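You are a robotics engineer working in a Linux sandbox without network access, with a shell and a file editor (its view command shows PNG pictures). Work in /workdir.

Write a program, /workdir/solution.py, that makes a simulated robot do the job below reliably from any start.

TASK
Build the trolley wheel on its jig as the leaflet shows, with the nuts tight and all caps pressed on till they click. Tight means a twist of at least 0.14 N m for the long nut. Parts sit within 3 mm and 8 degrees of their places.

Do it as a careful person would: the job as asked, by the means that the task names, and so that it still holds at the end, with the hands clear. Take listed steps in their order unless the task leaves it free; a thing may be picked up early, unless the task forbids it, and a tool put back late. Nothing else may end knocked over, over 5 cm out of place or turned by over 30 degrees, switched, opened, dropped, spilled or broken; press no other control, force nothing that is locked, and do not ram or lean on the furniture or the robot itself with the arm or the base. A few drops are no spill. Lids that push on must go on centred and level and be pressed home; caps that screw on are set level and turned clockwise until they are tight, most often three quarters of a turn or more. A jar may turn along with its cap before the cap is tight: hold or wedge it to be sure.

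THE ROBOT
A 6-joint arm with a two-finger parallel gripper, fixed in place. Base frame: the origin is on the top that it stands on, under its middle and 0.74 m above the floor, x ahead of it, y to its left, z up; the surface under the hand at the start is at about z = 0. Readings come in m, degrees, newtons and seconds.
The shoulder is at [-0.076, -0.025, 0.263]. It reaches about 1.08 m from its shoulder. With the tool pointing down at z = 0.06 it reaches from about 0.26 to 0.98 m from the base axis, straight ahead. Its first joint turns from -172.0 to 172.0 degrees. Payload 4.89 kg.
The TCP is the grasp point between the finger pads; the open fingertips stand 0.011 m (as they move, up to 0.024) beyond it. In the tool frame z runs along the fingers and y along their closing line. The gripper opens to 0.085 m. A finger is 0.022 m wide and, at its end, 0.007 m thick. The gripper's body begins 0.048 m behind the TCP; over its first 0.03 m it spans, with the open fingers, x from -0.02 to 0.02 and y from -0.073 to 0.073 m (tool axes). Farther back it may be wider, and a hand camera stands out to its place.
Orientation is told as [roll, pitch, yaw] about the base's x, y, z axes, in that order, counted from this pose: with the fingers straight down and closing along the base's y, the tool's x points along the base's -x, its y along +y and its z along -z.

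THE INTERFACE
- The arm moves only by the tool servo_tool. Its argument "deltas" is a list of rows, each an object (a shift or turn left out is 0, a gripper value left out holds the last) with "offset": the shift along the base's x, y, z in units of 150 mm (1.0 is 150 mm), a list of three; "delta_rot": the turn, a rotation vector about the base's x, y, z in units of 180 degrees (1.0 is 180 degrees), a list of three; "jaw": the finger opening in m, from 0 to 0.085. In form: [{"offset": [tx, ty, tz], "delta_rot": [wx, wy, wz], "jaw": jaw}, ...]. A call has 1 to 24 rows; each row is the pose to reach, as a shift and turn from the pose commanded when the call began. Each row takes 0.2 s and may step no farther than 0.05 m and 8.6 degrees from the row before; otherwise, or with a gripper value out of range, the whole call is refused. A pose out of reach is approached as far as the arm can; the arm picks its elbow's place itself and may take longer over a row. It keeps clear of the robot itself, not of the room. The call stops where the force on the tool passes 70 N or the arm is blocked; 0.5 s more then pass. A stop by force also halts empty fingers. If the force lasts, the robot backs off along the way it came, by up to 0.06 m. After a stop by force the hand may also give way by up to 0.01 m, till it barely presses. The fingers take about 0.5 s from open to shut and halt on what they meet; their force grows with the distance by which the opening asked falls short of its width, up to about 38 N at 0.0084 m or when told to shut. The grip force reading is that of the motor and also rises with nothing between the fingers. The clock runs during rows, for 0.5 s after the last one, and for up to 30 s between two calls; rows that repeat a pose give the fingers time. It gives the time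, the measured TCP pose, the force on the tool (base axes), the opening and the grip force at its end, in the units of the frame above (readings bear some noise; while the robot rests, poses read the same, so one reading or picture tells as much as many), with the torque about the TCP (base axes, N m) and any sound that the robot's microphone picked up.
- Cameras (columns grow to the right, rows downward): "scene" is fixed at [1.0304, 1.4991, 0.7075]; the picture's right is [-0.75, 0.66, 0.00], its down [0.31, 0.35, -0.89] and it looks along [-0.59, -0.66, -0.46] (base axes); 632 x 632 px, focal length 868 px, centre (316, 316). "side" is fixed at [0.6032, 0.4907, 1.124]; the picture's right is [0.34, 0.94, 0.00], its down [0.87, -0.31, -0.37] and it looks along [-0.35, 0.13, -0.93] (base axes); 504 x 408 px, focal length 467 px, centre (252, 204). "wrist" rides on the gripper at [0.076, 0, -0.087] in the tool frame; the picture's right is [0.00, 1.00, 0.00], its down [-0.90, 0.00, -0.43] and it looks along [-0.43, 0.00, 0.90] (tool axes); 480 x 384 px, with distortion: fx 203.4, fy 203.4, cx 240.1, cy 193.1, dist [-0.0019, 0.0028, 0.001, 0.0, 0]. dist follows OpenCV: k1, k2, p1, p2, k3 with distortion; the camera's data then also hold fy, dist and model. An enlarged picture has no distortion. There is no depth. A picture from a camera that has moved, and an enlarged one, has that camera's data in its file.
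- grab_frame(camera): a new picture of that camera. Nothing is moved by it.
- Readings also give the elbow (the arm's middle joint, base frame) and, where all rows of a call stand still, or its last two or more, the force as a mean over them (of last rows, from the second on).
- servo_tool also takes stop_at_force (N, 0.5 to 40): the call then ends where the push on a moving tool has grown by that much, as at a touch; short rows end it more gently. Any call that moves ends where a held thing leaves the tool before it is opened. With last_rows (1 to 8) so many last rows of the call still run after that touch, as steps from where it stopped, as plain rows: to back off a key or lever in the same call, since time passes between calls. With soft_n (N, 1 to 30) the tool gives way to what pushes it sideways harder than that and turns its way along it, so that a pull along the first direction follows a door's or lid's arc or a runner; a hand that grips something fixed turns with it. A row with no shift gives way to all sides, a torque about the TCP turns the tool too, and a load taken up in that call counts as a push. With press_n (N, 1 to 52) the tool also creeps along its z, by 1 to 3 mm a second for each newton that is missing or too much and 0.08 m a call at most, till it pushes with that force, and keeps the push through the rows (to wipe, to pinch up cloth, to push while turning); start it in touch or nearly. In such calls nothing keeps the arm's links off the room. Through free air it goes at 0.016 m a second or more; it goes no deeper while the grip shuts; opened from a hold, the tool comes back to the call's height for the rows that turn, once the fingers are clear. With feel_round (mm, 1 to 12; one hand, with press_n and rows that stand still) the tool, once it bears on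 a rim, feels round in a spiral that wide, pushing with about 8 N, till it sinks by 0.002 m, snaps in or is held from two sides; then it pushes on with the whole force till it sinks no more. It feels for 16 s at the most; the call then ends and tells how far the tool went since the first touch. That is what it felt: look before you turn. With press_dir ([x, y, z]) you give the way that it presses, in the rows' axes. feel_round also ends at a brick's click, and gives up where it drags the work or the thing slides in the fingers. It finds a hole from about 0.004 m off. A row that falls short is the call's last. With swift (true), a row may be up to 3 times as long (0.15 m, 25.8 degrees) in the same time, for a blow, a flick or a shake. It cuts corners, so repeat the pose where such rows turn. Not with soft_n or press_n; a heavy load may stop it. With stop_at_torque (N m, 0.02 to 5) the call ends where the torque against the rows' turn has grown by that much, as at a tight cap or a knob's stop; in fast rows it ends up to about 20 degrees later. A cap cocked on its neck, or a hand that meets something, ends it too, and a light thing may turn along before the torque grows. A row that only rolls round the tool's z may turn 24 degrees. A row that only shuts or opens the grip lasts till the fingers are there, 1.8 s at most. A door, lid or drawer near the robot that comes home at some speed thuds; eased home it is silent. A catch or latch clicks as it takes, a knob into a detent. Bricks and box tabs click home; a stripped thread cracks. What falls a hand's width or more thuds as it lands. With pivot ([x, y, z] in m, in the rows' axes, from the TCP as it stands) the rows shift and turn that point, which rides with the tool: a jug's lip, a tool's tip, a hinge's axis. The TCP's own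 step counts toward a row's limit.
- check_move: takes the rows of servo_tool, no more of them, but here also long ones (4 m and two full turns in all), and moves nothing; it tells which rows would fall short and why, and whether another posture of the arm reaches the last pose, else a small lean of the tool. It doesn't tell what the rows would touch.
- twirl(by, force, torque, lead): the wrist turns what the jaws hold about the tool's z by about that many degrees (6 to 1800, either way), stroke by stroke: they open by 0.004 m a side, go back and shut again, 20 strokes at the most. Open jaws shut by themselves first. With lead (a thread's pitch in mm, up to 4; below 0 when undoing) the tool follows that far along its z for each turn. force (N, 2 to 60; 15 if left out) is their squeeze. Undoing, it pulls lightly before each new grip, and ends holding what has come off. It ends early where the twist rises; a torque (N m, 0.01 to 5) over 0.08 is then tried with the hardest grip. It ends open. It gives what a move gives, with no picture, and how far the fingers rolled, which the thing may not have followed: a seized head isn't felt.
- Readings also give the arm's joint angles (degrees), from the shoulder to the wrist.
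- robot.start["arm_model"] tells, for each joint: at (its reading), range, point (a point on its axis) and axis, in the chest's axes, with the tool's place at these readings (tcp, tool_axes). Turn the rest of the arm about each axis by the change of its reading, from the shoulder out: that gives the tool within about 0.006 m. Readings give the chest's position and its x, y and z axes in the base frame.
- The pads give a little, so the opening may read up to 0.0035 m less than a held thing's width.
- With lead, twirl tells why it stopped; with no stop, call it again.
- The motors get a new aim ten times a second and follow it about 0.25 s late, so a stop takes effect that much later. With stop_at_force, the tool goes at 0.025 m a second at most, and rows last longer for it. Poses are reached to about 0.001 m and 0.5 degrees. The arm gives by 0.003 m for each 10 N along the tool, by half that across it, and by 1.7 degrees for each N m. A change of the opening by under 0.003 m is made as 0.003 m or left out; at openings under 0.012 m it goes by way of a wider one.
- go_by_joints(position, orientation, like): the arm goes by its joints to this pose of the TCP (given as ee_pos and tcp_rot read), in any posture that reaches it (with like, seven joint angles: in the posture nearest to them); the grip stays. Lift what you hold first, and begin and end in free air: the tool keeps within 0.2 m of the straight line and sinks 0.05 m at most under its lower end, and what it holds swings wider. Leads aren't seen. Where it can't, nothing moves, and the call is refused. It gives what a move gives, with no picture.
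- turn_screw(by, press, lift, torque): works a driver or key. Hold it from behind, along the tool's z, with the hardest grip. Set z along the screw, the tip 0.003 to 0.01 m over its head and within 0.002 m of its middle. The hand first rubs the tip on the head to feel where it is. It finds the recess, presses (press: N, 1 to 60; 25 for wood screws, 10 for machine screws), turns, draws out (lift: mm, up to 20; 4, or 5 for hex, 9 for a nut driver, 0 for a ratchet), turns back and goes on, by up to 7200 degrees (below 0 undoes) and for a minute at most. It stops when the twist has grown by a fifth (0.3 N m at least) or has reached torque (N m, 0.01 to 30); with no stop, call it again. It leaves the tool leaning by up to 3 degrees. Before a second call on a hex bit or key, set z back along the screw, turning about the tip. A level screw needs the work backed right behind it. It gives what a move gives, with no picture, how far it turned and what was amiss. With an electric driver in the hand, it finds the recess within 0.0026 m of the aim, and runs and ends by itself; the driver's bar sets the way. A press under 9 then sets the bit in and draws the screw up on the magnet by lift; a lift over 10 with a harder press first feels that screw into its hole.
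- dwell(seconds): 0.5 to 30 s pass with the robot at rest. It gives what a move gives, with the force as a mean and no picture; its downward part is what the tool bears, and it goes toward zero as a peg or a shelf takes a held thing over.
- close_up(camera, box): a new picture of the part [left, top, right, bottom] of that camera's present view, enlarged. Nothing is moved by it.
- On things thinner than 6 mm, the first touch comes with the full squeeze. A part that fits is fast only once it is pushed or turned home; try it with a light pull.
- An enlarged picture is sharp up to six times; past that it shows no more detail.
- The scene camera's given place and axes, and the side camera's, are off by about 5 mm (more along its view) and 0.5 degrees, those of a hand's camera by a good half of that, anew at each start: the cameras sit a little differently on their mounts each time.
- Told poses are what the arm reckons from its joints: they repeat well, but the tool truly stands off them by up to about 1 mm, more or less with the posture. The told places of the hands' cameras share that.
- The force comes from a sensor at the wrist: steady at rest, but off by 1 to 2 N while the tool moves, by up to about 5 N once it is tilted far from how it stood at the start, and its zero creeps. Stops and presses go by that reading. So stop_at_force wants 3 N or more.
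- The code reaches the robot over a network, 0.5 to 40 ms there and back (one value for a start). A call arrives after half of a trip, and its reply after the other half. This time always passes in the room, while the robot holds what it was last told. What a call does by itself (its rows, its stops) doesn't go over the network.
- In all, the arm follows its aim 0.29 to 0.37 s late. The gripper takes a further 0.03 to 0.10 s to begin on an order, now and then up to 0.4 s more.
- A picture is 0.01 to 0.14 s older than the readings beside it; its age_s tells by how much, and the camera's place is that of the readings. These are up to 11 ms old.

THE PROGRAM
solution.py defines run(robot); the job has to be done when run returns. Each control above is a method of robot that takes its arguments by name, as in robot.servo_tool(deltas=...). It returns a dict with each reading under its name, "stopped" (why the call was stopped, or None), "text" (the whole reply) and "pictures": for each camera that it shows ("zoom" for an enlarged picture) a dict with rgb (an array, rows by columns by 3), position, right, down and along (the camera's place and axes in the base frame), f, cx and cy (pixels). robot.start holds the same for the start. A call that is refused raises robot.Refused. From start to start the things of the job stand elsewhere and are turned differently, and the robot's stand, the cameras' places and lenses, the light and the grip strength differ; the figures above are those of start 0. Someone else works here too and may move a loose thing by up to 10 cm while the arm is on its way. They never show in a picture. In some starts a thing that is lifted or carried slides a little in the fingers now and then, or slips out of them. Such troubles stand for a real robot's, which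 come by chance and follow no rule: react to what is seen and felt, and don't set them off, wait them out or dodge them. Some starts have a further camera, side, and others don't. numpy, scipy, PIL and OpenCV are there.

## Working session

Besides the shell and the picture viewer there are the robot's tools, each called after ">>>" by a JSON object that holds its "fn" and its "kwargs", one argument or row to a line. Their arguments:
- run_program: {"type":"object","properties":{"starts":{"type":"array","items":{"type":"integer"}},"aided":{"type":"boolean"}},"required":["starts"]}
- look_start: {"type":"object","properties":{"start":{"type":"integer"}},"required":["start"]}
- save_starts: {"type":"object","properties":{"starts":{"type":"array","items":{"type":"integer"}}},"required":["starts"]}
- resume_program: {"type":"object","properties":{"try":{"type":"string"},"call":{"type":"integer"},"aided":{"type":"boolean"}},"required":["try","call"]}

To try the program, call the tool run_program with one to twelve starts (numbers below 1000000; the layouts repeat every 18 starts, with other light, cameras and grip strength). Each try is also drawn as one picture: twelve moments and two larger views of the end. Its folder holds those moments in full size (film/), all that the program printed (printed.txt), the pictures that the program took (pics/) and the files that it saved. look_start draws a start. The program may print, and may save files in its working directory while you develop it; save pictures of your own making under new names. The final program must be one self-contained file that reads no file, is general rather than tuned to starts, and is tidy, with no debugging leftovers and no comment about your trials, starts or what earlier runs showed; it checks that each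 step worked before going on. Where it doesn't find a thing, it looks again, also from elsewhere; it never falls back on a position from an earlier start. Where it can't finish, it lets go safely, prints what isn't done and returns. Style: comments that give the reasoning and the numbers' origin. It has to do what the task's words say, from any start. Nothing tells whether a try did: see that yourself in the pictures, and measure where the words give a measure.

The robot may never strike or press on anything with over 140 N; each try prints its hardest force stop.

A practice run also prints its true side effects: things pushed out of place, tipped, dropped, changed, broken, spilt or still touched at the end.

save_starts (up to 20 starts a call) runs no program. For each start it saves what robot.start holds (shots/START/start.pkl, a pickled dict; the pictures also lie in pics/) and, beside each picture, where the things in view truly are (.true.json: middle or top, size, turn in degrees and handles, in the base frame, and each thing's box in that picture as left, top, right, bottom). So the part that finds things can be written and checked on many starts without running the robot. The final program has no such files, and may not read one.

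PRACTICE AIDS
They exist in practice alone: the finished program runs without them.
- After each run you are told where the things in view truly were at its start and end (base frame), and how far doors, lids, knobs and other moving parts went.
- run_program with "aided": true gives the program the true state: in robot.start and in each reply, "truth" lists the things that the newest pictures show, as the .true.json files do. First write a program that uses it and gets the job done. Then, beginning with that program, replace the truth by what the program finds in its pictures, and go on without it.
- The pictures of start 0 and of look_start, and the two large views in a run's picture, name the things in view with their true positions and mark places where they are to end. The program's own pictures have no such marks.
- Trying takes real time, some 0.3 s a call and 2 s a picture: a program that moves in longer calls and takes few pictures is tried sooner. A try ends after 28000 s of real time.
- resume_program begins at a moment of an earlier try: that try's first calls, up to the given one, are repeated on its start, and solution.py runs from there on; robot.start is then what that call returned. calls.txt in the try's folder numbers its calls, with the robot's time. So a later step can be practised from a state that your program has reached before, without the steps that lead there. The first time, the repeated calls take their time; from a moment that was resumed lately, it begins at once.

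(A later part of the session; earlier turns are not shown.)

```bash
cd /workdir; for s in 1 6 8; do echo "--- $s"; awk '/=== step 6/,/=== step 7/' runs/033_start$s/trace.txt | grep -v " scan " | cut -c1-170 | head -42; done
```

```text
--- 1
=== step 6 upper rim half clock 850 call 649
  [200] inspect upper rim half [355.2, 875.9, 0.0] yaw 10.4 tilt 0.0 m=0.93  t=102
  [202] glance upper rim half [354.8, 876.0, 0.0] yaw 10.2 tilt 0.0 m=0.72  t=103
   down [-0.   0.6 -2.9] cost 2.8187701100356715
   !! servo_tool stopped in row 5: the held thing left the tool; the commanded pose is now the measured one
#### Trying again: the upper rim half slipped out of the fingers.
  [203] on upper rim half [200.1, 499.1, 69.0] yaw 44.3 tilt 1.4 m=0.53  t=103
   on: colour 0.07 depth 7.7 off 1.1
  [219] inspect upper rim half [357.0, 881.1, 0.0] yaw 13.2 tilt 0.0 m=0.97  t=116
  [221] glance upper rim half [357.7, 880.8, 0.0] yaw 13.0 tilt 0.0 m=0.77  t=116
   down [ 0.4 -0.2 -2.8] cost 3.368684628798007
  [222] held upper rim half [357.7, 880.2, 22.6] yaw 13.2 tilt 0.5 m=0.96  t=116
   held d [ 0.4 -0.6  0.7] rot [-0.2 -0.4 -0.2] w 57.1
   !! servo_tool stopped in row 23: the held thing left the tool; the commanded pose is now the measured one
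#### Trying again: the upper rim half slipped out of the fingers.
  [223] on upper rim half [199.3, 499.9, 68.9] yaw 44.4 tilt 4.0 m=0.54  t=117
   on: colour 0.11 depth 12.1 off 0.2
  [279] inspect washer [319.9, 653.3, 8.0] yaw 0.0 tilt 0.0 m=0.18  t=138
  [281] inspect washer [477.4, 415.0, 1.0] yaw 53.6 tilt 71.3 m=0.38  t=139
  [283] inspect lower rim half [248.4, 627.9, 32.0] yaw -197.6 tilt 36.7 m=0.40  t=144
#### Trying again: there is no way to look at the washer.
  [285] on upper rim half [199.3, 499.8, 65.5] yaw 44.2 tilt 2.4 m=0.56  t=145
   on: colour 0.12 depth 3.6 off 0.2
  [333] inspect washer [325.9, 657.3, 13.9] yaw -62.8 tilt 55.4 m=0.22  t=165
  [335] inspect washer [455.2, 783.4, -0.0] yaw -0.0 tilt 0.0 m=0.16  t=166
  [337] inspect washer [451.9, 242.2, -9.1] yaw -137.8 tilt 73.5 m=0.19  t=168
  [339] inspect lower rim half [248.3, 627.1, 33.4] yaw -196.7 tilt 37.7 m=0.37  t=173
  [341] inspect washer [467.1, 957.9, -37.9] yaw -222.8 tilt 59.2 m=0.31  t=175
  [343] inspect lower rim half [249.6, 620.4, 19.1] yaw -246.0 tilt 35.3 m=0.17  t=181
  [345] inspect lower rim half [277.6, 656.4, 0.0] yaw 15.9 tilt 0.0 m=0.14  t=186
  [347] inspect washer [444.3, 790.3, -2.4] yaw -85.6 tilt 60.6 m=0.18  t=187
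  [388] inspect washer [325.4, 654.1, 15.8] yaw -85.5 tilt 46.7 m=0.20  t=198
  [390] inspect washer [209.1, 758.3, -0.0] yaw -0.0 tilt 0.0 m=0.47  t=199
  [392] inspect lower rim half [248.9, 626.5, 29.5] yaw -200.0 tilt 33.7 m=0.27  t=205
  [394] inspect washer [449.8, 868.8, 15.1] yaw -222.5 tilt 66.5 m=0.17  t=206
  [396] inspect washer [441.7, 336.9, 11.9] yaw -80.6 tilt 79.1 m=0.19  t=208
  [398] inspect lower rim half [253.7, 654.1, 0.0] yaw 4.0 tilt 0.0 m=0.11  t=213
  [400] inspect lower rim half [265.5, 620.1, -4.5] yaw -104.9 tilt 41.0 m=0.21  t=219
  [402] inspect washer [445.1, 172.4, -10.5] yaw -242.4 tilt 69.5 m=0.11  t=220
#### Trying again: no upper rim half is to be seen.
  [404] on upper rim half [198.7, 499.9, 68.8] yaw 44.4 tilt 2.3 m=0.50  t=221
   on: colour 0.11 depth 12.0 off 0.8
--- 6
=== step 6 upper rim half clock 1071 call 787
  [252] inspect upper rim half [289.7, 948.2, 0.0] yaw 12.6 tilt 0.0 m=0.97  t=135
  [254] inspect stud cap [279.6, 820.1, 0.0] yaw 0.1 tilt 0.0 m=0.90  t=136
  [256] glance stud cap [279.3, 820.0, 0.0] yaw 0.1 tilt 0.0 m=0.93  t=136
   down [-0.1  0.2  0.3] cost 0.0
  [257] held stud cap [278.9, 819.6, 28.4] yaw 0.1 tilt 3.5 m=0.95  t=136
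   held d [ 0.9  0.3 -0.7] rot [-0.1 -3.5  0. ] w 16.8
  [258] held stud cap [280.3, 819.9, 30.0] yaw 0.1 tilt 0.8 m=0.95  t=136
   held d [-0.1 -0.4 -0.1] rot [-0.  -0.5 -0. ] w 16.8
  [259] inspect upper rim half [302.0, 930.1, 0.0] yaw 12.3 tilt 0.0 m=0.97  t=136
  [261] inspect stud cap [280.1, 820.4, 0.0] yaw 0.1 tilt 0.0 m=0.93  t=137
  [263] glance stud cap [280.2, 820.3, 0.0] yaw 0.1 tilt 0.0 m=0.95  t=137
   down [ 0.   0.7 -0.1] cost 0.0
  [264] held stud cap [280.0, 820.6, 28.1] yaw 0.1 tilt 0.8 m=0.92  t=138
   held d [-0.3 -0.4  0.2] rot [ 0.  -0.8  0. ] w 16.8
  [265] held stud cap [271.4, 810.6, 30.3] yaw 0.1 tilt 2.7 m=0.88  t=138
   held d [ 1.  -0.2 -0.9] rot [ 0.3 -2.8 -0. ] w 16.8
  [266] inspect upper rim half [344.2, 861.7, 0.0] yaw 10.4 tilt 0.0 m=0.94  t=138
  [268] glance upper rim half [343.6, 861.8, 0.0] yaw 10.4 tilt 0.0 m=0.86  t=139
   down [ 0.3 -0.1 -2.6] cost 1.332901155984118
#### Trying again: the upper rim half slipped out of the fingers.
  [269] on upper rim half [199.8, 500.5, 68.1] yaw 44.0 tilt 4.1 m=0.52  t=139
   on: colour 0.07 depth -0.1 off 0.6
  [285] inspect upper rim half [344.1, 861.8, 0.0] yaw 10.2 tilt 0.0 m=0.96  t=151
  [287] glance upper rim half [344.4, 861.9, 0.0] yaw 10.0 tilt 0.0 m=0.83  t=151
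   down [-0.1  0.6 -2.4] cost 1.3465995544994735
  [288] held upper rim half [340.5, 855.6, 18.7] yaw 8.0 tilt 16.3 m=0.22  t=152
   held d [2.3 5.1 0.4] rot [ -0.6 -16.3   0.9] w 52.4
#### Trying again: the upper rim half can't be made out in the fingers.
   !! servo_tool stopped in row 3: the held thing left the tool; the commanded pose is now the measured one
#### Trying again: the upper rim half slipped out of the fingers.
  [289] on upper rim half [199.2, 500.6, 57.9] yaw 44.9 tilt 4.9 m=0.58  t=152
   on: colour 0.12 depth 6.8 off 1.1
  [305] inspect upper rim half [344.1, 859.5, 0.0] yaw 10.3 tilt 0.0 m=0.95  t=164
  [307] glance upper rim half [344.5, 859.3, 0.0] yaw 10.2 tilt 0.0 m=0.80  t=164
   down [-0.1  0.  -2.5] cost 1.1177393871996906
#### Trying again: the upper rim half slipped out of the fingers.
  [308] on upper rim half [200.3, 500.3, 71.7] yaw 45.1 tilt 0.6 m=0.45  t=165
   on: colour 0.09 depth 9.0 off 0.2
  [324] inspect upper rim half [344.6, 860.1, 0.0] yaw 9.8 tilt 0.0 m=0.96  t=177
  [326] glance upper rim half [344.7, 859.6, 0.0] yaw 9.7 tilt 0.0 m=0.81  t=177
   down [ 0.   0.2 -2.2] cost 1.207577407334472
--- 8
=== step 6 upper rim half clock 799 call 607
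  [184] inspect upper rim half [278.8, 923.2, 0.0] yaw 30.0 tilt 0.0 m=0.95  t=89
  [186] inspect upper rim half [272.8, 892.6, 0.0] yaw 29.3 tilt 0.0 m=0.95  t=90
  [188] glance upper rim half [272.6, 892.7, 0.0] yaw 29.5 tilt 0.0 m=0.73  t=90
   down [-0.3  0.3 -3.4] cost 2.16988877004495
  [189] held upper rim half [272.0, 892.1, 23.3] yaw 29.8 tilt 0.4 m=0.96  t=90
   held d [0.4 0.8 0.9] rot [ 0.2 -0.3 -0.3] w 57.2
   !! servo_tool stopped in row 16: the held thing left the tool; the commanded pose is now the measured one
#### Trying again: the upper rim half slipped out of the fingers.
  [190] on upper rim half [199.3, 499.0, 65.7] yaw 45.1 tilt 1.6 m=0.58  t=91
   on: colour 0.13 depth 3.6 off 0.6
  [237] inspect upper rim half [206.5, 669.9, 14.6] yaw 47.5 tilt 14.4 m=0.94  t=113
  [239] inspect washer [271.0, 652.2, 17.0] yaw 0.0 tilt 0.0 m=0.85  t=114
  [241] inspect washer [-23.7, 338.7, -0.0] yaw -0.0 tilt 0.0 m=0.34  t=115
  [243] inspect washer [443.9, 241.4, 31.1] yaw -77.7 tilt 83.7 m=0.33  t=117
  [245] inspect washer [445.2, 787.3, -4.9] yaw -85.4 tilt 65.3 m=0.23  t=118
  [247] inspect washer [433.2, 902.7, 11.1] yaw -253.3 tilt 73.8 m=0.50  t=119
  [249] inspect washer [454.4, 521.4, -6.6] yaw 61.6 tilt 81.5 m=0.33  t=120
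  [251] inspect washer [441.6, 628.4, 1.8] yaw 81.1 tilt 97.7 m=0.58  t=122
  [253] inspect upper rim half [206.7, 670.1, 15.6] yaw 47.6 tilt 14.2 m=0.98  t=125
  [255] glance upper rim half [207.0, 669.9, 15.6] yaw 47.5 tilt 14.2 m=0.92  t=125
   down [ 0.2  0.4 -0. ] cost 1.1102230246251565e-14
   !! servo_tool stopped in row 7: the held thing left the tool; the commanded pose is now the measured one
#### Trying again: the upper rim half slipped out of the fingers.
  [256] on upper rim half [199.8, 498.2, 62.0] yaw 45.0 tilt 3.9 m=0.57  t=125
   on: colour 0.09 depth 6.4 off 1.1
  [309] inspect upper rim half [204.2, 698.9, 13.1] yaw 46.1 tilt 12.4 m=0.99  t=148
  [311] inspect washer [-24.5, 341.5, 5.6] yaw 89.6 tilt 29.3 m=0.43  t=149
  [313] inspect washer [452.9, 509.0, -15.8] yaw 14.2 tilt 82.9 m=0.30  t=151
  [315] inspect washer [454.6, 789.4, -19.4] yaw -136.8 tilt 70.5 m=0.22  t=152
  [317] inspect washer [445.0, 653.2, -9.0] yaw -222.5 tilt 68.9 m=0.30  t=153
  [319] inspect washer [447.3, 758.1, -22.0] yaw -52.2 tilt 70.6 m=0.20  t=154
  [321] inspect washer [225.7, 592.9, 85.8] yaw -30.0 tilt 33.3 m=0.41  t=156
  [323] inspect washer [453.1, 934.1, -9.4] yaw -118.5 tilt 66.9 m=0.19  t=157
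  [366] inspect washer [-23.7, 343.0, -16.8] yaw -270.0 tilt 28.4 m=0.33  t=163
  [368] inspect washer [245.6, 581.6, 88.5] yaw -0.0 tilt 0.0 m=0.17  t=165
  [370] inspect washer [448.9, 857.3, -0.0] yaw 0.0 tilt 0.0 m=0.11  t=166
  [372] inspect washer [-23.7, 338.7, 1.4] yaw 21.2 tilt 43.5 m=0.32  t=167
  [374] inspect washer [228.6, 595.5, 78.9] yaw -17.1 tilt 67.0 m=0.33  t=169
#### Trying again: there is no way to look at the washer.
  [376] on upper rim half [199.6, 498.8, 65.1] yaw 45.1 tilt 1.5 m=0.58  t=169
   on: colour 0.13 depth 4.4 off 0.6
```

```bash
cd /workdir && for s in 8 9; do echo "--- $s"; awk '/=== step 15/,0' runs/033_start$s/trace.txt | grep -v " scan " | cut -c1-170 | head -60; done
```

```text
--- 8
=== step 15 stud cap clock 3559 call 2252
  [827] inspect stud cap [402.9, 521.0, 0.0] yaw 0.1 tilt 0.0 m=0.93  t=344
  [829] glance stud cap [402.9, 521.1, 0.0] yaw 0.1 tilt 0.0 m=0.96  t=344
   down [0.4 0.  0. ] cost 0.0
  [830] held stud cap [402.7, 521.2, 28.9] yaw 0.1 tilt 3.1 m=0.96  t=345
   held d [ 0.6  0.4 -0.8] rot [ 0.2 -3.1  0. ] w 16.7
  [831] held stud cap [231.2, 529.9, 114.4] yaw 30.3 tilt 0.7 m=0.93  t=345
   held d [ 0.3 -0.1 -0.2] rot [ 0.3 -0.3  0. ] w 16.7
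  [832] wheel hub [199.3, 499.7, 45.5] yaw 44.8 tilt 0.0 m=0.90  t=345
   insert stud cap short 2.3 err [-0.5  0.4  0. ] [-0.3  0.3  2.3] [ 0.  -0.3  1.3]
  [833] on stud cap [230.5, 530.6, 99.1] yaw 44.8 tilt 0.6 m=0.94  t=345
   on: colour 1.00 depth 0.7 off 0.6
   heard snap
   press touch 115.9 level 114.2 snap
  [835] wheel hub [199.3, 499.7, 45.5] yaw 44.7 tilt 0.0 m=0.96  t=346
=== step 16 stud cap clock 3611 call 2294
  [836] inspect stud cap [350.1, 360.3, 0.0] yaw 0.1 tilt 0.0 m=0.92  t=346
  [838] glance stud cap [350.2, 360.7, 0.0] yaw 0.2 tilt 0.0 m=0.95  t=347
   down [-0.2 -0.3 -0.6] cost 0.0
  [839] held stud cap [350.0, 360.5, 29.0] yaw 0.3 tilt 2.9 m=0.90  t=347
   held d [ 0.6 -0.1 -0.5] rot [-0.1 -2.9  0. ] w 16.7
  [840] held stud cap [168.0, 468.3, 113.8] yaw 30.5 tilt 0.7 m=0.77  t=347
   held d [ 0.4  0.6 -0.5] rot [-0.1 -0.6 -0. ] w 16.7
  [841] wheel hub [199.4, 499.3, 45.5] yaw 44.8 tilt 0.0 m=0.76  t=347
   insert stud cap short 2.4 err [-0.5  0.   0. ] [ 0.1 -0.2  2.4] [-0.5 -1.   1.8]
  [842] on stud cap [168.4, 468.5, 99.4] yaw 44.8 tilt 0.9 m=0.93  t=348
   on: colour 1.00 depth -0.3 off 0.3
   heard snap
   press touch 115.7 level 114.2 snap
  [844] wheel hub [199.7, 499.6, 45.5] yaw 44.8 tilt 0.0 m=0.90  t=348
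=== step 17 stud cap clock 3663 call 2336
  [845] inspect stud cap [140.5, 770.2, 0.0] yaw 0.0 tilt 0.0 m=0.92  t=349
  [847] glance stud cap [140.4, 770.4, 0.0] yaw 0.1 tilt 0.0 m=0.98  t=349
   down [-0.3  0.3  0.3] cost 0.0
  [848] held stud cap [140.5, 770.5, 27.3] yaw 0.1 tilt 0.4 m=0.89  t=349
   held d [-0.1  0.4  0.3] rot [-0.  -0.4  0. ] w 16.7
  [849] held stud cap [168.7, 530.2, 115.4] yaw 0.1 tilt 3.1 m=0.92  t=349
   held d [ 0.6  0.1 -1.2] rot [ 0.  -2.8  0. ] w 16.7
  [850] wheel hub [199.5, 499.3, 45.5] yaw 37.8 tilt 0.0 m=0.74  t=349
   insert stud cap short 9.2 err [-0.3 -0.   0. ] [0.5 0.5 9.2] [0.4 0.2 1.5]
  [851] held stud cap [171.7, 533.6, 114.4] yaw 0.1 tilt 0.4 m=0.89  t=349
   held d [ 0.3 -0.  -0.2] rot [ 0.3 -0.   0. ] w 16.7
  [852] wheel hub [199.7, 499.3, 45.5] yaw 35.8 tilt 0.0 m=0.64  t=350
   insert stud cap short 9.6 err [-0.2  0.   0. ] [ 0.  -0.2  9.6] [ 0.1 -0.6  0.7]
  [853] held stud cap [173.8, 534.6, 114.4] yaw 0.1 tilt 0.3 m=0.87  t=350
   held d [-0.1 -0.1  0.2] rot [-0.  0. -0.] w 16.7
  [854] wheel hub [199.5, 499.1, 45.5] yaw 31.8 tilt 0.0 m=0.57  t=350
   insert stud cap short 7.8 err [-0.4 -0.2  0. ] [0.1 0.7 7.7] [0.5 0.  0.4]
  [855] held stud cap [177.1, 535.9, 114.4] yaw -0.0 tilt 0.3 m=0.88  t=350
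   held d [-0.1  0.3 -0.1] rot [-0. -0. -0.] w 16.7
  [856] wheel hub [199.5, 499.4, 45.5] yaw 27.8 tilt 0.0 m=0.84  t=351
   insert stud cap short 4.5 err [-0.4  0.1  0. ] [0.1 0.2 4.5] [-0.3  0.4  1.6]
  [857] held stud cap [178.8, 539.1, 113.5] yaw 0.4 tilt 0.1 m=0.91  t=351
   held d [ 0.2 -0.2 -0.2] rot [0.2 0.  0. ] w 16.7
  [858] wheel hub [199.5, 499.3, 45.5] yaw 25.8 tilt 0.0 m=0.79  t=351
   insert stud cap short 4.6 err [-0.4  0.   0. ] [0.5 0.3 4.6] [-0.1 -0.2  0.9]
  [859] held stud cap [178.3, 539.1, 113.5] yaw -0.1 tilt 0.1 m=0.89  t=351
   held d [ 0.  -0.1  0. ] rot [-0.1 -0.  -0. ] w 16.7
  [860] wheel hub [199.3, 499.4, 45.5] yaw 25.8 tilt 0.0 m=0.75  t=351
   insert stud cap short 4.3 err [-0.5  0.1  0. ] [-0.1 -0.1  4.3] [0.7 0.3 1. ]
--- 9
=== step 15 stud cap clock 2276 call 1230
  [325] inspect stud cap [79.9, 701.1, 0.0] yaw 0.1 tilt 0.0 m=0.95  t=124
  [327] glance stud cap [79.8, 701.0, 0.0] yaw 0.2 tilt 0.0 m=0.97  t=124
   down [-0.5  0.1 -0.3] cost 0.0
  [328] held stud cap [79.7, 701.2, 28.5] yaw 0.2 tilt 0.6 m=0.87  t=124
   held d [ 0.2  0.4 -0.3] rot [-0.  -0.6 -0. ] w 16.8
  [329] held stud cap [231.4, 531.1, 114.3] yaw -30.1 tilt 0.3 m=0.93  t=125
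   held d [ 0.2 -0.2 -0. ] rot [-0.5 -0.1 -0. ] w 16.8
  [330] wheel hub [200.1, 500.3, 45.5] yaw 44.7 tilt 0.0 m=0.94  t=125
   insert stud cap short 7.4 err [ 0.  -0.1  0. ] [0.3 0.3 7.4] [-0.1  0.4  0.6]
  [331] held stud cap [230.8, 530.8, 114.9] yaw -30.1 tilt 2.2 m=0.91  t=125
   held d [ 0.7 -0.1 -0.7] rot [ 0.3 -2.5  0. ] w 16.8
  [332] wheel hub [200.1, 500.4, 45.5] yaw 44.7 tilt 0.0 m=0.93  t=125
   insert stud cap short 2.2 err [ 0. -0.  0.] [-0.4 -0.1  2.2] [-0.4 -0.2  1. ]
  [333] on stud cap [231.5, 531.8, 98.5] yaw 44.7 tilt 0.3 m=0.94  t=126
   on: colour 1.00 depth 2.0 off 0.5
   heard snap
   press touch 115.7 level 114.2 snap
  [335] wheel hub [200.2, 500.7, 45.5] yaw 44.7 tilt 0.0 m=0.98  t=126
=== step 16 stud cap clock 2338 call 1280
  [336] inspect stud cap [140.2, 740.4, 0.0] yaw 0.1 tilt 0.0 m=0.94  t=126
  [338] glance stud cap [140.3, 740.1, 0.0] yaw 0.1 tilt 0.0 m=0.96  t=126
   down [-0.   0.1 -0.4] cost 0.0
  [339] held stud cap [140.7, 740.3, 27.4] yaw 0.1 tilt 0.5 m=0.90  t=127
   held d [-0.1 -0.3  0.4] rot [-0.  -0.5 -0. ] w 16.8
  [340] held stud cap [168.6, 469.4, 114.6] yaw -29.9 tilt 0.6 m=0.90  t=127
   held d [-0.  -0.  -0.3] rot [ 0.2 -0.2  0. ] w 16.8
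  [341] wheel hub [200.2, 500.4, 45.5] yaw 44.7 tilt 0.0 m=0.94  t=127
   insert stud cap short 1.1 err [0. 0. 0.] [0.5 0.  1. ] [ 0.6 -0.1  0.5]
  [342] on stud cap [168.8, 469.8, 99.0] yaw 44.7 tilt 0.3 m=0.95  t=127
   on: colour 1.00 depth 0.0 off 0.4
   heard snap
   press touch 115.8 level 114.4 snap
  [344] wheel hub [199.8, 500.6, 45.5] yaw 44.7 tilt 0.0 m=0.98  t=128
=== step 17 stud cap clock 2399 call 1326
  [345] inspect stud cap [70.2, 770.0, 0.0] yaw 0.1 tilt 0.0 m=0.96  t=128
  [347] glance stud cap [70.0, 769.6, 0.0] yaw 0.1 tilt 0.0 m=0.88  t=128
   down [-0.   0.2 -0.2] cost 1.1102230246251565e-14
  [348] held stud cap [69.9, 769.9, 28.1] yaw 0.2 tilt 0.6 m=0.91  t=128
   held d [-0.   0.2  0.4] rot [-0.1 -0.6 -0. ] w 16.8
  [349] held stud cap [169.3, 531.3, 114.4] yaw -29.6 tilt 0.2 m=0.96  t=128
   held d [-0.3 -0.2  0. ] rot [ 0.2 -0.1  0. ] w 16.8
  [350] wheel hub [200.1, 500.2, 45.5] yaw 44.3 tilt 0.0 m=0.88  t=129
   insert stud cap short 0.7 err [-0.  -0.2  0. ] [-0.2  0.2  0.7] [0.5 0.1 2.2]
  [351] on stud cap [169.3, 532.1, 98.9] yaw 44.3 tilt 0.2 m=0.95  t=129
   on: colour 1.00 depth 0.1 off 0.3
   heard snap
   press touch 115.8 level 114.2 snap
  [353] wheel hub [200.2, 500.6, 45.5] yaw 44.7 tilt 0.0 m=0.98  t=130
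=== step 18 stud cap clock 2462 call 1373
  [354] inspect stud cap [150.6, 811.0, 0.0] yaw 0.1 tilt 0.0 m=0.98  t=130
  [356] glance stud cap [150.3, 810.7, 0.0] yaw 0.1 tilt 0.0 m=0.99  t=130
   down [ 0.4  0.  -0.2] cost 0.0
  [357] held stud cap [150.5, 810.9, 27.9] yaw 0.1 tilt 0.6 m=0.92  t=130
   held d [ 0.  -0.4  0.3] rot [-0.1 -0.5  0. ] w 16.8
  [358] held stud cap [230.7, 468.9, 114.3] yaw -29.6 tilt 0.4 m=0.93  t=130
   held d [ 0.3 -0.1 -0.5] rot [-0.1 -0.2 -0. ] w 16.8
  [359] wheel hub [200.1, 500.4, 45.5] yaw 50.0 tilt 0.0 m=0.94  t=131
   insert stud cap short 9.0 err [-0.  0.  0.] [0.4 0.2 9. ] [0.3 0.  1.2]
  [360] held stud cap [232.8, 471.7, 113.6] yaw -29.4 tilt 0.9 m=0.88  t=131
```

```bash
cd /workdir && for s in 1 4 8 9; do echo "--- $s"; grep -B3 "held thing left" runs/033_start$s/moves.txt | cut -c1-175 | sed 's/stopped in //; s/: the held thing left.*//' | head -24; done; echo; grep -A3 -E "^\[(189|190)\]" runs/033_start8/moves.txt | cut -c1-190 | head -12
```

```text
--- 1
[33] 109.9 #90 servo n=3 [] jaw=None p=[152.6, 412.2, 60.9] r=[0.0, -0.1, 77.3] F=[-0.3, 0.0, 0.3] M=[0.01, -0.05, 0.02] w=0.0364 
[33] 111.9 #91 servo n=7 ['stop_at_force'] jaw=None p=[153.2, 412.0, 27.8] r=[0.0, -0.1, 77.3] F=[-0.3, -0.2, 0.7] M=[0.04, -0.06, 0.02] w=0.0364 
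[33] 112.9 #92 servo n=1 [] jaw=0.0145 p=[153.2, 412.0, 27.8] r=[-0.1, 0.6, 77.3] F=[0.4, -0.6, 0.8] M=[0.07, 0.04, 0.03] w=0.024 
[33] 114.2 #93 servo n=5 [] jaw=None p=[152.9, 411.9, 55.7] r=[-0.1, 0.6, 77.3] F=[0.0, -0.1, -0.4] M=[0.03, -0.02, -0.01] w=0.0145 row 5
--
[158] 570.8 #448 servo n=3 [] jaw=None p=[199.0, 501.5, 111.0] r=[0.1, 0.5, -180.0] F=[-6.0, -5.8, 39.9] M=[-0.27, 0.08, 0.02] w=0.0192 
[158] 572.7 #449 servo n=3 [] jaw=None p=[199.2, 502.5, 110.0] r=[0.3, 0.0, -180.0] F=[-7.1, -6.1, 51.7] M=[-0.59, 0.22, -0.01] w=0.0177 
[158] 573.9 #450 servo n=3 [] jaw=None p=[199.2, 502.6, 109.9] r=[0.4, -0.1, 180.0] F=[-8.5, -6.2, 65.0] M=[-0.71, 0.3, -0.02] w=0.018 
[158] 575.0 #451 servo n=4 [] jaw=None p=[199.5, 499.4, 140.1] r=[-0.1, 0.3, 180.0] F=[-0.2, 0.3, 0.3] M=[-0.02, -0.03, 0.0] w=0.0192 row 4
--
[203] 873.9 #665 servo n=9 ['stop_at_force'] jaw=None p=[339.1, 833.2, 16.9] r=[0.1, -0.1, -20.2] F=[-0.1, -0.2, 1.2] M=[0.01, -0.03, 0.02] w=0.0683 row 9: the forc
[203] 874.9 #666 servo n=2 [] jaw=None p=[339.1, 833.2, 16.9] r=[0.2, -0.1, -20.1] F=[-0.1, -0.3, 1.1] M=[0.01, -0.05, 0.02] w=0.0683 
[203] 875.9 #667 servo n=1 [] jaw=0.048299999999999996 p=[339.3, 833.5, 19.8] r=[0.3, -0.1, -20.1] F=[-0.7, -0.5, 9.0] M=[-0.43, 0.14, -0.07] w=0.0568 
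[203] 877.2 #668 servo n=5 [] jaw=None p=[339.2, 833.3, 45.1] r=[0.1, -0.1, -20.2] F=[-0.1, -0.1, 0.5] M=[0.01, -0.01, 0.01] w=0.0461 row 5
--
[222] 929.7 #708 servo n=2 [] jaw=None p=[344.6, 836.6, 17.0] r=[-0.1, 0.2, 163.2] F=[-0.3, -0.5, 0.6] M=[0.01, -0.02, 0.03] w=0.0683 
[222] 930.7 #709 servo n=1 [] jaw=0.048299999999999996 p=[344.8, 837.2, 19.8] r=[-0.1, 0.1, 163.2] F=[-1.0, -2.2, 11.7] M=[-0.51, 0.28, 0.05] w=0.0571 
[222] 932.3 #710 servo n=5 [] jaw=None p=[344.3, 836.2, 43.3] r=[0.1, 0.2, 163.2] F=[-0.1, -0.2, -2.2] M=[-0.07, -0.01, 0.0] w=0.0571 
[223] 937.3 #713 servo n=24 [] jaw=None p=[212.3, 593.9, 140.8] r=[-0.6, 0.2, 122.2] F=[-0.1, -0.1, 0.7] M=[0.01, 0.0, 0.0] w=0.0485 row 23
--- 4
[74] 237.1 #194 servo n=3 [] jaw=None p=[201.2, 501.2, 119.5] r=[-0.1, -0.1, 150.0] F=[-1.3, -4.0, 14.2] M=[0.04, 0.08, 0.0] w=0.0199 
[74] 238.3 #195 servo n=3 [] jaw=None p=[201.3, 501.2, 114.6] r=[-0.1, -0.1, 150.0] F=[-1.4, -4.4, 17.8] M=[-0.07, 0.09, 0.0] w=0.0204 
[74] 240.3 #196 servo n=3 [] jaw=None p=[201.5, 501.7, 110.7] r=[-0.1, 0.0, 150.0] F=[0.2, -4.8, 23.6] M=[-0.07, 0.21, -0.02] w=0.0168 
[74] 241.2 #197 servo n=2 [] jaw=None p=[200.2, 500.1, 139.5] r=[0.2, -0.1, 150.0] F=[0.1, -0.3, -0.7] M=[0.02, 0.01, -0.01] w=0.0195 row 2
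--
[92] 366.6 #295 servo n=3 [] jaw=None p=[201.0, 502.1, 110.7] r=[0.0, -0.2, 29.9] F=[-4.3, -8.2, 45.8] M=[-0.19, 0.31, 0.0] w=0.0176 
[92] 367.9 #296 servo n=3 [] jaw=None p=[200.8, 502.3, 110.6] r=[-0.1, -0.2, 29.9] F=[-5.3, -13.3, 60.9] M=[-0.35, 0.36, 0.02] w=0.0185 
[92] 369.1 #297 servo n=3 [] jaw=None p=[200.9, 502.3, 110.6] r=[-0.1, -0.2, 29.9] F=[-7.5, -12.9, 66.1] M=[-0.38, 0.35, -0.01] w=0.0181 
[92] 370.5 #298 servo n=4 [] jaw=None p=[200.5, 501.0, 143.6] r=[-0.1, 0.1, 29.8] F=[0.4, -0.6, -0.6] M=[0.08, 0.04, -0.02] w=0.0195 row 4
--
[129] 607.2 #473 servo n=3 [] jaw=None p=[304.4, 236.8, 84.1] r=[-0.1, 0.0, -45.0] F=[0.7, -1.0, -0.5] M=[0.14, 0.09, -0.01] w=0.0664 
[129] 609.7 #474 servo n=9 ['stop_at_force'] jaw=None p=[304.7, 236.3, 39.5] r=[-0.1, 0.0, -44.5] F=[0.6, -1.1, -0.4] M=[0.15, 0.07, -0.01] w=0.0664 
[129] 610.7 #475 servo n=1 [] jaw=0.033 p=[304.9, 236.6, 39.5] r=[0.2, 0.0, -44.4] F=[0.7, -0.1, -0.5] M=[0.05, 0.11, -0.05] w=0.0428 
[129] 612.8 #476 servo n=7 [] jaw=None p=[331.3, 248.4, 69.0] r=[-0.7, 0.0, -44.6] F=[0.8, -0.4, -0.6] M=[0.07, 0.1, -0.03] w=0.0332 row 6
--- 8
[63] 235.3 #190 servo n=3 [] jaw=None p=[323.1, 501.2, 61.0] r=[0.0, 0.1, -44.7] F=[-0.2, 0.5, -0.4] M=[-0.09, -0.03, -0.01] w=0.0308 
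[63] 237.1 #191 servo n=6 ['stop_at_force'] jaw=None p=[322.8, 501.1, 32.0] r=[0.0, 0.1, -44.7] F=[0.2, 0.3, 0.2] M=[-0.04, 0.06, 0.0] w=0.0308 
[63] 238.1 #192 servo n=1 [] jaw=0.0095 p=[322.7, 501.3, 31.9] r=[-0.4, -0.2, -44.7] F=[0.5, 0.4, 0.2] M=[-0.08, 0.08, 0.01] w=0.0188 
[63] 239.6 #193 servo n=5 [] jaw=None p=[322.6, 501.1, 60.3] r=[-0.4, -0.1, -44.7] F=[-0.4, 0.5, -0.2] M=[-0.08, -0.05, -0.03] w=0.0101 row 5
--
[114] 441.7 #343 servo n=7 ['stop_at_force'] jaw=None p=[43.1, 503.8, 26.6] r=[0.1, -0.1, 90.3] F=[0.6, -0.2, 0.6] M=[0.01, 0.07, 0.02] w=0.0401 
[114] 442.9 #344 servo n=1 [] jaw=0.018500000000000003 p=[43.1, 503.7, 26.7] r=[0.1, -0.1, 90.3] F=[0.2, 0.2, 0.4] M=[-0.03, 0.02, 0.01] w=0.0276 
[114] 444.6 #345 servo n=5 [] jaw=None p=[43.0, 503.6, 54.8] r=[0.1, -0.1, 90.3] F=[0.8, 0.1, 0.3] M=[-0.01, 0.11, -0.01] w=0.0276 
[115] 447.3 #348 servo n=17 [] jaw=None p=[140.4, 500.8, 147.4] r=[0.0, -0.3, 65.4] F=[0.1, 0.0, 0.3] M=[-0.03, -0.01, 0.0] w=0.0181 row 11
--
[189] 852.6 #638 servo n=2 [] jaw=None p=[260.0, 848.6, 16.4] r=[-0.1, 0.1, -15.3] F=[0.2, 0.4, 2.7] M=[-0.07, 0.02, 0.02] w=0.0684 
[189] 853.6 #639 servo n=1 [] jaw=0.048299999999999996 p=[260.5, 849.0, 19.3] r=[0.0, 0.0, -15.3] F=[0.8, -0.2, 9.5] M=[-0.46, 0.22, 0.0] w=0.0572 
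[189] 855.3 #640 servo n=5 [] jaw=None p=[260.1, 847.7, 43.6] r=[-0.2, 0.1, -15.3] F=[-0.8, 1.0, -2.0] M=[-0.25, -0.08, 0.0] w=0.0572 
[190] 859.0 #643 servo n=24 [] jaw=None p=[228.5, 638.9, 125.2] r=[0.0, 0.3, -7.7] F=[-0.3, 0.4, 0.4] M=[-0.06, -0.05, 0.01] w=0.0485 row 16
--
[256] 1029.8 #773 servo n=1 [] jaw=None p=[223.6, 713.2, 84.6] r=[0.1, -14.2, -27.2] F=[0.6, 0.5, 1.4] M=[-0.05, 0.11, -0.01] w=0.0684 
[256] 1032.4 #774 servo n=10 ['stop_at_force'] jaw=None p=[223.8, 713.6, 34.7] r=[-0.4, -14.3, -27.1] F=[0.2, -0.1, 1.0] M=[0.04, 0.04, 0.03] w=0.0684 
[256] 1034.1 #775 servo n=1 [] jaw=0.048299999999999996 p=[223.7, 713.6, 35.0] r=[-0.4, -14.3, -27.1] F=[-0.2, -0.3, 1.5] M=[0.03, -0.01, 0.04] w=0.0568 
[256] 1036.0 #776 servo n=7 [] jaw=None p=[224.5, 746.2, 62.6] r=[-0.4, -14.3, -27.1] F=[0.5, 0.7, 0.7] M=[-0.08, 0.05, -0.03] w=0.0464 row 7
--
[493] 1501.5 #1187 servo n=3 [] jaw=None p=[221.6, 741.2, 79.3] r=[-1.4, 12.6, 151.4] F=[0.5, 0.3, 0.0] M=[-0.06, 0.03, -0.01] w=0.0684 
[493] 1504.1 #1188 servo n=10 ['stop_at_force'] jaw=None p=[221.4, 740.3, 32.1] r=[-1.2, 12.1, 151.4] F=[1.0, 0.5, 0.4] M=[-0.05, 0.13, -0.02] w=0.0684 
[493] 1505.1 #1189 servo n=1 [] jaw=0.048299999999999996 p=[221.5, 740.5, 32.3] r=[-0.9, 12.1, 151.4] F=[0.4, 0.2, 2.7] M=[-0.18, 0.18, -0.07] w=0.0568 
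[493] 1506.5 #1190 servo n=5 [] jaw=None p=[221.2, 740.8, 60.0] r=[-1.1, 12.0, 151.3] F=[0.8, 0.0, 0.6] M=[0.01, 0.09, -0.02] w=0.0435 row 5
--- 9
[38] 88.0 #83 servo n=3 [] jaw=None p=[304.8, 531.0, 61.2] r=[0.0, 0.0, 54.1] F=[-0.4, 0.4, 0.2] M=[-0.08, -0.05, 0.01] w=0.0315 
[38] 90.1 #84 servo n=7 ['stop_at_force'] jaw=None p=[304.8, 531.2, 28.2] r=[0.0, 0.0, 54.1] F=[-0.1, 0.3, 0.7] M=[-0.05, 0.0, 0.02] w=0.0313 
[38] 91.2 #85 servo n=1 [] jaw=0.010100000000000003 p=[304.8, 531.2, 28.3] r=[0.0, 0.0, 54.1] F=[-0.3, -0.3, 1.0] M=[0.0, -0.02, 0.01] w=0.0196 
[38] 92.8 #86 servo n=5 [] jaw=None p=[304.5, 531.0, 56.0] r=[0.0, 0.0, 54.1] F=[-0.2, 0.0, 0.0] M=[-0.01, -0.01, 0.0] w=0.0103 row 5
--
[110] 412.5 #338 servo n=3 [] jaw=None p=[201.9, 501.2, 113.1] r=[0.3, -0.1, 90.3] F=[-4.4, -11.3, 60.7] M=[-0.35, 0.2, 0.02] w=0.0189 
[110] 414.5 #339 servo n=3 [] jaw=None p=[200.0, 501.2, 109.9] r=[0.1, -0.1, 90.0] F=[-8.6, -10.0, 57.1] M=[-0.33, 0.12, -0.04] w=0.0212 
[110] 415.9 #340 servo n=3 [] jaw=None p=[201.5, 501.2, 109.5] r=[0.2, -0.2, 90.0] F=[-3.7, -12.6, 65.7] M=[-0.46, 0.36, 0.03] w=0.0173 
[110] 417.1 #341 servo n=4 [] jaw=None p=[199.7, 499.8, 139.5] r=[-0.2, 0.4, 90.0] F=[0.0, 0.1, -0.9] M=[-0.04, 0.03, -0.01] w=0.0191 row 4

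[189] 844.0 #632 servo n=1 [] jaw=None p=[260.0, 848.1, 56.1] r=[0.0, 0.1, -15.3] F=[0.6, -0.3, 1.4] M=[0.04, 0.08, 0.02] w=0.0684 
[189] 845.2 #633 servo n=3 [] jaw=None p=[260.2, 847.9, 57.0] r=[0.0, 0.1, -15.3] F=[0.0, 0.0, 0.8] M=[-0.02, -0.01, -0.01] w=0.0684 
[189] 846.5 #634 servo n=3 [] jaw=None p=[260.2, 849.2, 56.9] r=[0.0, 0.1, -15.8] F=[0.1, 0.5, 0.5] M=[-0.07, 0.02, 0.02] w=0.0684 
[189] 847.7 #635 servo n=3 [] jaw=None p=[261.2, 848.6, 56.3] r=[0.0, 0.1, -15.8] F=[0.6, 0.2, 1.4] M=[-0.04, 0.06, 0.03] w=0.0684 
[189] 848.9 #636 servo n=3 [] jaw=None p=[260.0, 847.9, 56.2] r=[0.0, -0.4, -15.3] F=[0.2, 0.3, 0.4] M=[-0.06, 0.03, 0.02] w=0.0684 
[189] 851.5 #637 servo n=9 ['stop_at_force'] jaw=None p=[260.0, 848.5, 16.4] r=[-0.1, 0.1, -15.3] F=[0.2, 0.2, 1.6] M=[-0.04, 0.01, 0.03] w=0.0684 stopped in row 9: the force on the tool cha
[189] 852.6 #638 servo n=2 [] jaw=None p=[260.0, 848.6, 16.4] r=[-0.1, 0.1, -15.3] F=[0.2, 0.4, 2.7] M=[-0.07, 0.02, 0.02] w=0.0684 
[189] 853.6 #639 servo n=1 [] jaw=0.048299999999999996 p=[260.5, 849.0, 19.3] r=[0.0, 0.0, -15.3] F=[0.8, -0.2, 9.5] M=[-0.46, 0.22, 0.0] w=0.0572 
[189] 855.3 #640 servo n=5 [] jaw=None p=[260.1, 847.7, 43.6] r=[-0.2, 0.1, -15.3] F=[-0.8, 1.0, -2.0] M=[-0.25, -0.08, 0.0] w=0.0572 
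[190] 859.0 #643 servo n=24 [] jaw=None p=[228.5, 638.9, 125.2] r=[0.0, 0.3, -7.7] F=[-0.3, 0.4, 0.4] M=[-0.06, -0.05, 0.01] w=0.0485 stopped in row 16: the held thing left the tool; the com
[190] 859.9 #644 servo n=1 [] jaw=0.0535 p=[228.6, 638.9, 125.3] r=[0.0, 0.3, -7.7] F=[-0.5, 0.3, 0.3] M=[-0.04, -0.06, 0.01] w=0.0532 
[190] 861.1 #645 servo n=3 [] jaw=None p=[228.5, 638.9, 161.0] r=[0.0, 0.3, -7.7] F=[-0.1, 0.3, 0.9] M=[-0.06, -0.02, -0.01] w=0.0532 
```

```bash
cd /workdir && grep -n -B2 -A6 "out of reach" runs/033_start10/trace.txt | cut -c1-200 | head -30; grep -B6 -A2 -E "^\[58\]" runs/033_start10/moves.txt | cut -c1-200 | head -24; echo; awk '/=== step 3/,/=== step 4/' runs/033_start6/trace.txt | grep -v " scan " | cut -c1-150 | head -5;  awk '/=== step 1 /,/=== step 2/' runs/033_start6/trace.txt | grep -v " scan " | cut -c1-150 | head -50
```

```text
77-   insert bearing short 4.0 err [0.1 0.  0. ] [0.4 0.1 4. ] [0.2 0.  0.9]
78-   pushed 0.0002070436162542452 [-3.02 -3.21 20.36]
79:#### Trying again: the arm didn't get to [0.2   0.499 0.151]: out of reach.
80-  [58] on bearing [200.0, 499.5, 88.2] yaw 45.3 tilt 1.3 m=0.98  t=27
81-   on: colour 0.31 depth 0.6 off 0.4
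82-   press touch 97.5 level 85.9 
83-   !! servo_tool stopped in row 3: the held thing left the tool; the commanded pose is now the measured one
84-  [60] wheel hub [199.6, 499.6, 45.5] yaw 45.3 tilt 0.0 m=0.86  t=27
85-=== step 4 lower rim half clock 299 call 232
[55] 244.5 #191 servo n=3 [] jaw=None p=[362.5, 582.6, 61.2] r=[-0.1, -0.3, -179.6] F=[-0.1, 0.0, 0.0] M=[0.02, -0.02, 0.03] w=0.04 
[55] 245.8 #192 servo n=3 [] jaw=None p=[362.5, 582.9, 60.9] r=[-0.1, -0.3, -179.6] F=[-0.3, -0.3, 0.3] M=[0.05, -0.08, 0.03] w=0.04 
[55] 247.9 #193 servo n=7 ['stop_at_force'] jaw=None p=[362.6, 583.3, 26.5] r=[0.1, 0.2, -179.6] F=[0.2, -0.2, 0.7] M=[0.04, 0.02, 0.01] w=0.04 
[55] 249.7 #194 servo n=1 [] jaw=0.018500000000000003 p=[362.6, 583.2, 26.5] r=[0.0, 0.2, -179.6] F=[0.1, -0.4, 1.1] M=[0.07, -0.01, 0.01] w=0.0279 
[55] 251.4 #195 servo n=5 [] jaw=None p=[362.6, 584.2, 54.3] r=[0.0, 0.2, -179.6] F=[0.2, -0.1, -0.3] M=[0.03, 0.0, -0.01] w=0.0279 
[56] 256.7 #198 servo n=22 [] jaw=None p=[200.3, 498.6, 128.7] r=[-0.1, 0.3, 140.3] F=[-0.3, -0.3, 0.5] M=[0.07, -0.05, 0.03] w=0.0279 
[58] 258.0 #201 servo n=1 [] jaw=None p=[200.3, 498.6, 128.7] r=[-0.2, 0.3, 140.3] F=[-0.2, -0.3, 0.8] M=[0.06, -0.05, 0.03] w=0.0279 
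[58] 259.3 #202 servo n=3 [] jaw=None p=[199.8, 499.0, 128.2] r=[0.0, -0.1, 140.3] F=[-0.2, -0.5, 0.0] M=[0.07, -0.04, 0.02] w=0.0279 
[58] 260.6 #203 servo n=3 [] jaw=None p=[199.8, 499.1, 127.7] r=[0.0, -0.1, 140.3] F=[-0.3, -0.3, 0.3] M=[0.04, -0.08, 0.04] w=0.0279 
[58] 261.9 #204 servo n=3 [] jaw=None p=[200.0, 499.0, 128.6] r=[0.0, -0.1, 140.3] F=[-0.2, 0.0, 0.1] M=[-0.01, -0.06, 0.01] w=0.0279 
[58] 263.6 #205 servo n=5 ['stop_at_force'] jaw=None p=[200.5, 499.1, 119.5] r=[0.0, -0.1, 140.4] F=[0.2, 0.0, 0.9] M=[0.02, -0.04, 0.03] w=0.0279 stopped in row 5: the force on the tool changed by as
[58] 264.9 #206 servo n=3 [] jaw=None p=[200.6, 499.1, 118.8] r=[0.2, -0.1, 140.4] F=[-2.0, -3.6, 14.3] M=[-0.13, 0.06, 0.02] w=0.0279 
[58] 266.2 #207 servo n=3 [] jaw=None p=[200.2, 499.4, 115.7] r=[0.0, -0.2, 140.4] F=[-3.1, -3.5, 20.8] M=[-0.06, 0.08, 0.01] w=0.0279 
[58] 267.8 #208 servo n=1 [] jaw=0.0379 p=[200.1, 499.4, 115.7] r=[0.0, -0.2, 140.4] F=[0.0, -0.2, 0.6] M=[0.04, -0.03, 0.02] w=0.0376 
[58] 269.1 #209 servo n=3 [] jaw=None p=[200.2, 499.0, 142.6] r=[-0.3, 0.2, 140.3] F=[0.2, -0.2, -0.2] M=[0.04, 0.0, 0.01] w=0.0376 
[58] 270.2 #210 servo n=1 [] jaw=0.0426 p=[200.1, 499.0, 142.6] r=[-0.3, 0.2, 140.3] F=[0.0, -0.3, -0.2] M=[0.06, -0.03, 0.01] w=0.0428 
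[58] 271.5 #211 servo n=3 [] jaw=None p=[200.1, 499.0, 177.6] r=[-0.3, 0.2, 140.3] F=[-0.2, -0.6, 0.2] M=[0.09, -0.05, 0.0] w=0.0428 
[58] 274.4 #213 servo n=9 [] jaw=0.085 p=[156.9, 524.6, 174.8] r=[-0.1, 0.0, 150.2] F=[0.7, -0.6, 0.1] M=[0.09, 0.06, 0.02] w=0.0852 
[58] 279.8 #216 servo n=23 [] jaw=0.085 p=[199.9, 499.2, 173.7] r=[-0.1, -0.1, 30.2] F=[-0.2, -0.1, 0.0] M=[0.0, -0.04, 0.01] w=0.0852 
[60] 282.6 #219 servo n=6 [] jaw=0.0195 p=[199.9, 499.5, 134.8] r=[-0.1, -0.1, 29.7] F=[0.0, 0.1, 0.4] M=[-0.01, -0.04, 0.02] w=0.0192 
[60] 283.9 #220 servo n=3 [] jaw=0.0195 p=[199.6, 499.3, 134.8] r=[-0.1, -0.1, 29.7] F=[0.3, -0.4, 0.4] M=[0.04, 0.02, 0.03] w=0.0192 

=== step 3 bearing clock 284 call 228
  [67] inspect bearing [392.7, 363.5, 0.0] yaw 0.2 tilt 0.0 m=0.94  t=30
  [69] glance bearing [392.3, 363.2, 0.0] yaw 0.4 tilt 0.0 m=0.90  t=30
   down [ 0.   0.2 -0.2] cost 0.0
  [70] held bearing [392.8, 363.1, 27.2] yaw 0.4 tilt 0.0 m=0.98  t=31
=== step 1 bearing clock 170 call 138
  [49] inspect bearing [213.3, 395.7, -0.0] yaw 0.3 tilt 0.0 m=0.93  t=27
  [51] glance bearing [213.1, 395.3, -0.0] yaw 0.5 tilt 0.0 m=0.93  t=27
   down [-0.1 -0.1 -0.2] cost 0.0
  [52] held bearing [212.9, 395.4, 27.6] yaw 0.5 tilt 0.3 m=0.96  t=27
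   held d [-0.2  0.2  0.9] rot [-0.3  0.1 -0. ] w 27.5
  [53] held bearing [199.7, 500.8, 101.2] yaw 10.5 tilt 0.4 m=0.91  t=27
   held d [-0.2 -0.1 -0.3] rot [-0.  -0.1  0. ] w 27.5
  [54] wheel hub [199.8, 500.0, 45.5] yaw 44.8 tilt 0.0 m=0.92  t=27
   insert bearing short 1.3 err [-0.4 -0.2  0. ] [ 0.  -0.   1.3] [ 0.4 -0.2  0.9]
   pushed -0.0008340989180245515 [-0.23 -2.38 10.67]
  [55] on bearing [200.1, 500.5, 86.9] yaw 44.8 tilt 0.6 m=0.91  t=28
   on: colour 0.29 depth -0.1 off 0.3
   press touch 95.9 level 86.1 
   !! servo_tool stopped in row 3: the held thing left the tool; the commanded pose is now the measured one
  [57] wheel hub [199.9, 500.5, 45.5] yaw 44.7 tilt 0.0 m=0.94  t=28
=== step 2 spacer clock 233 call 187
```

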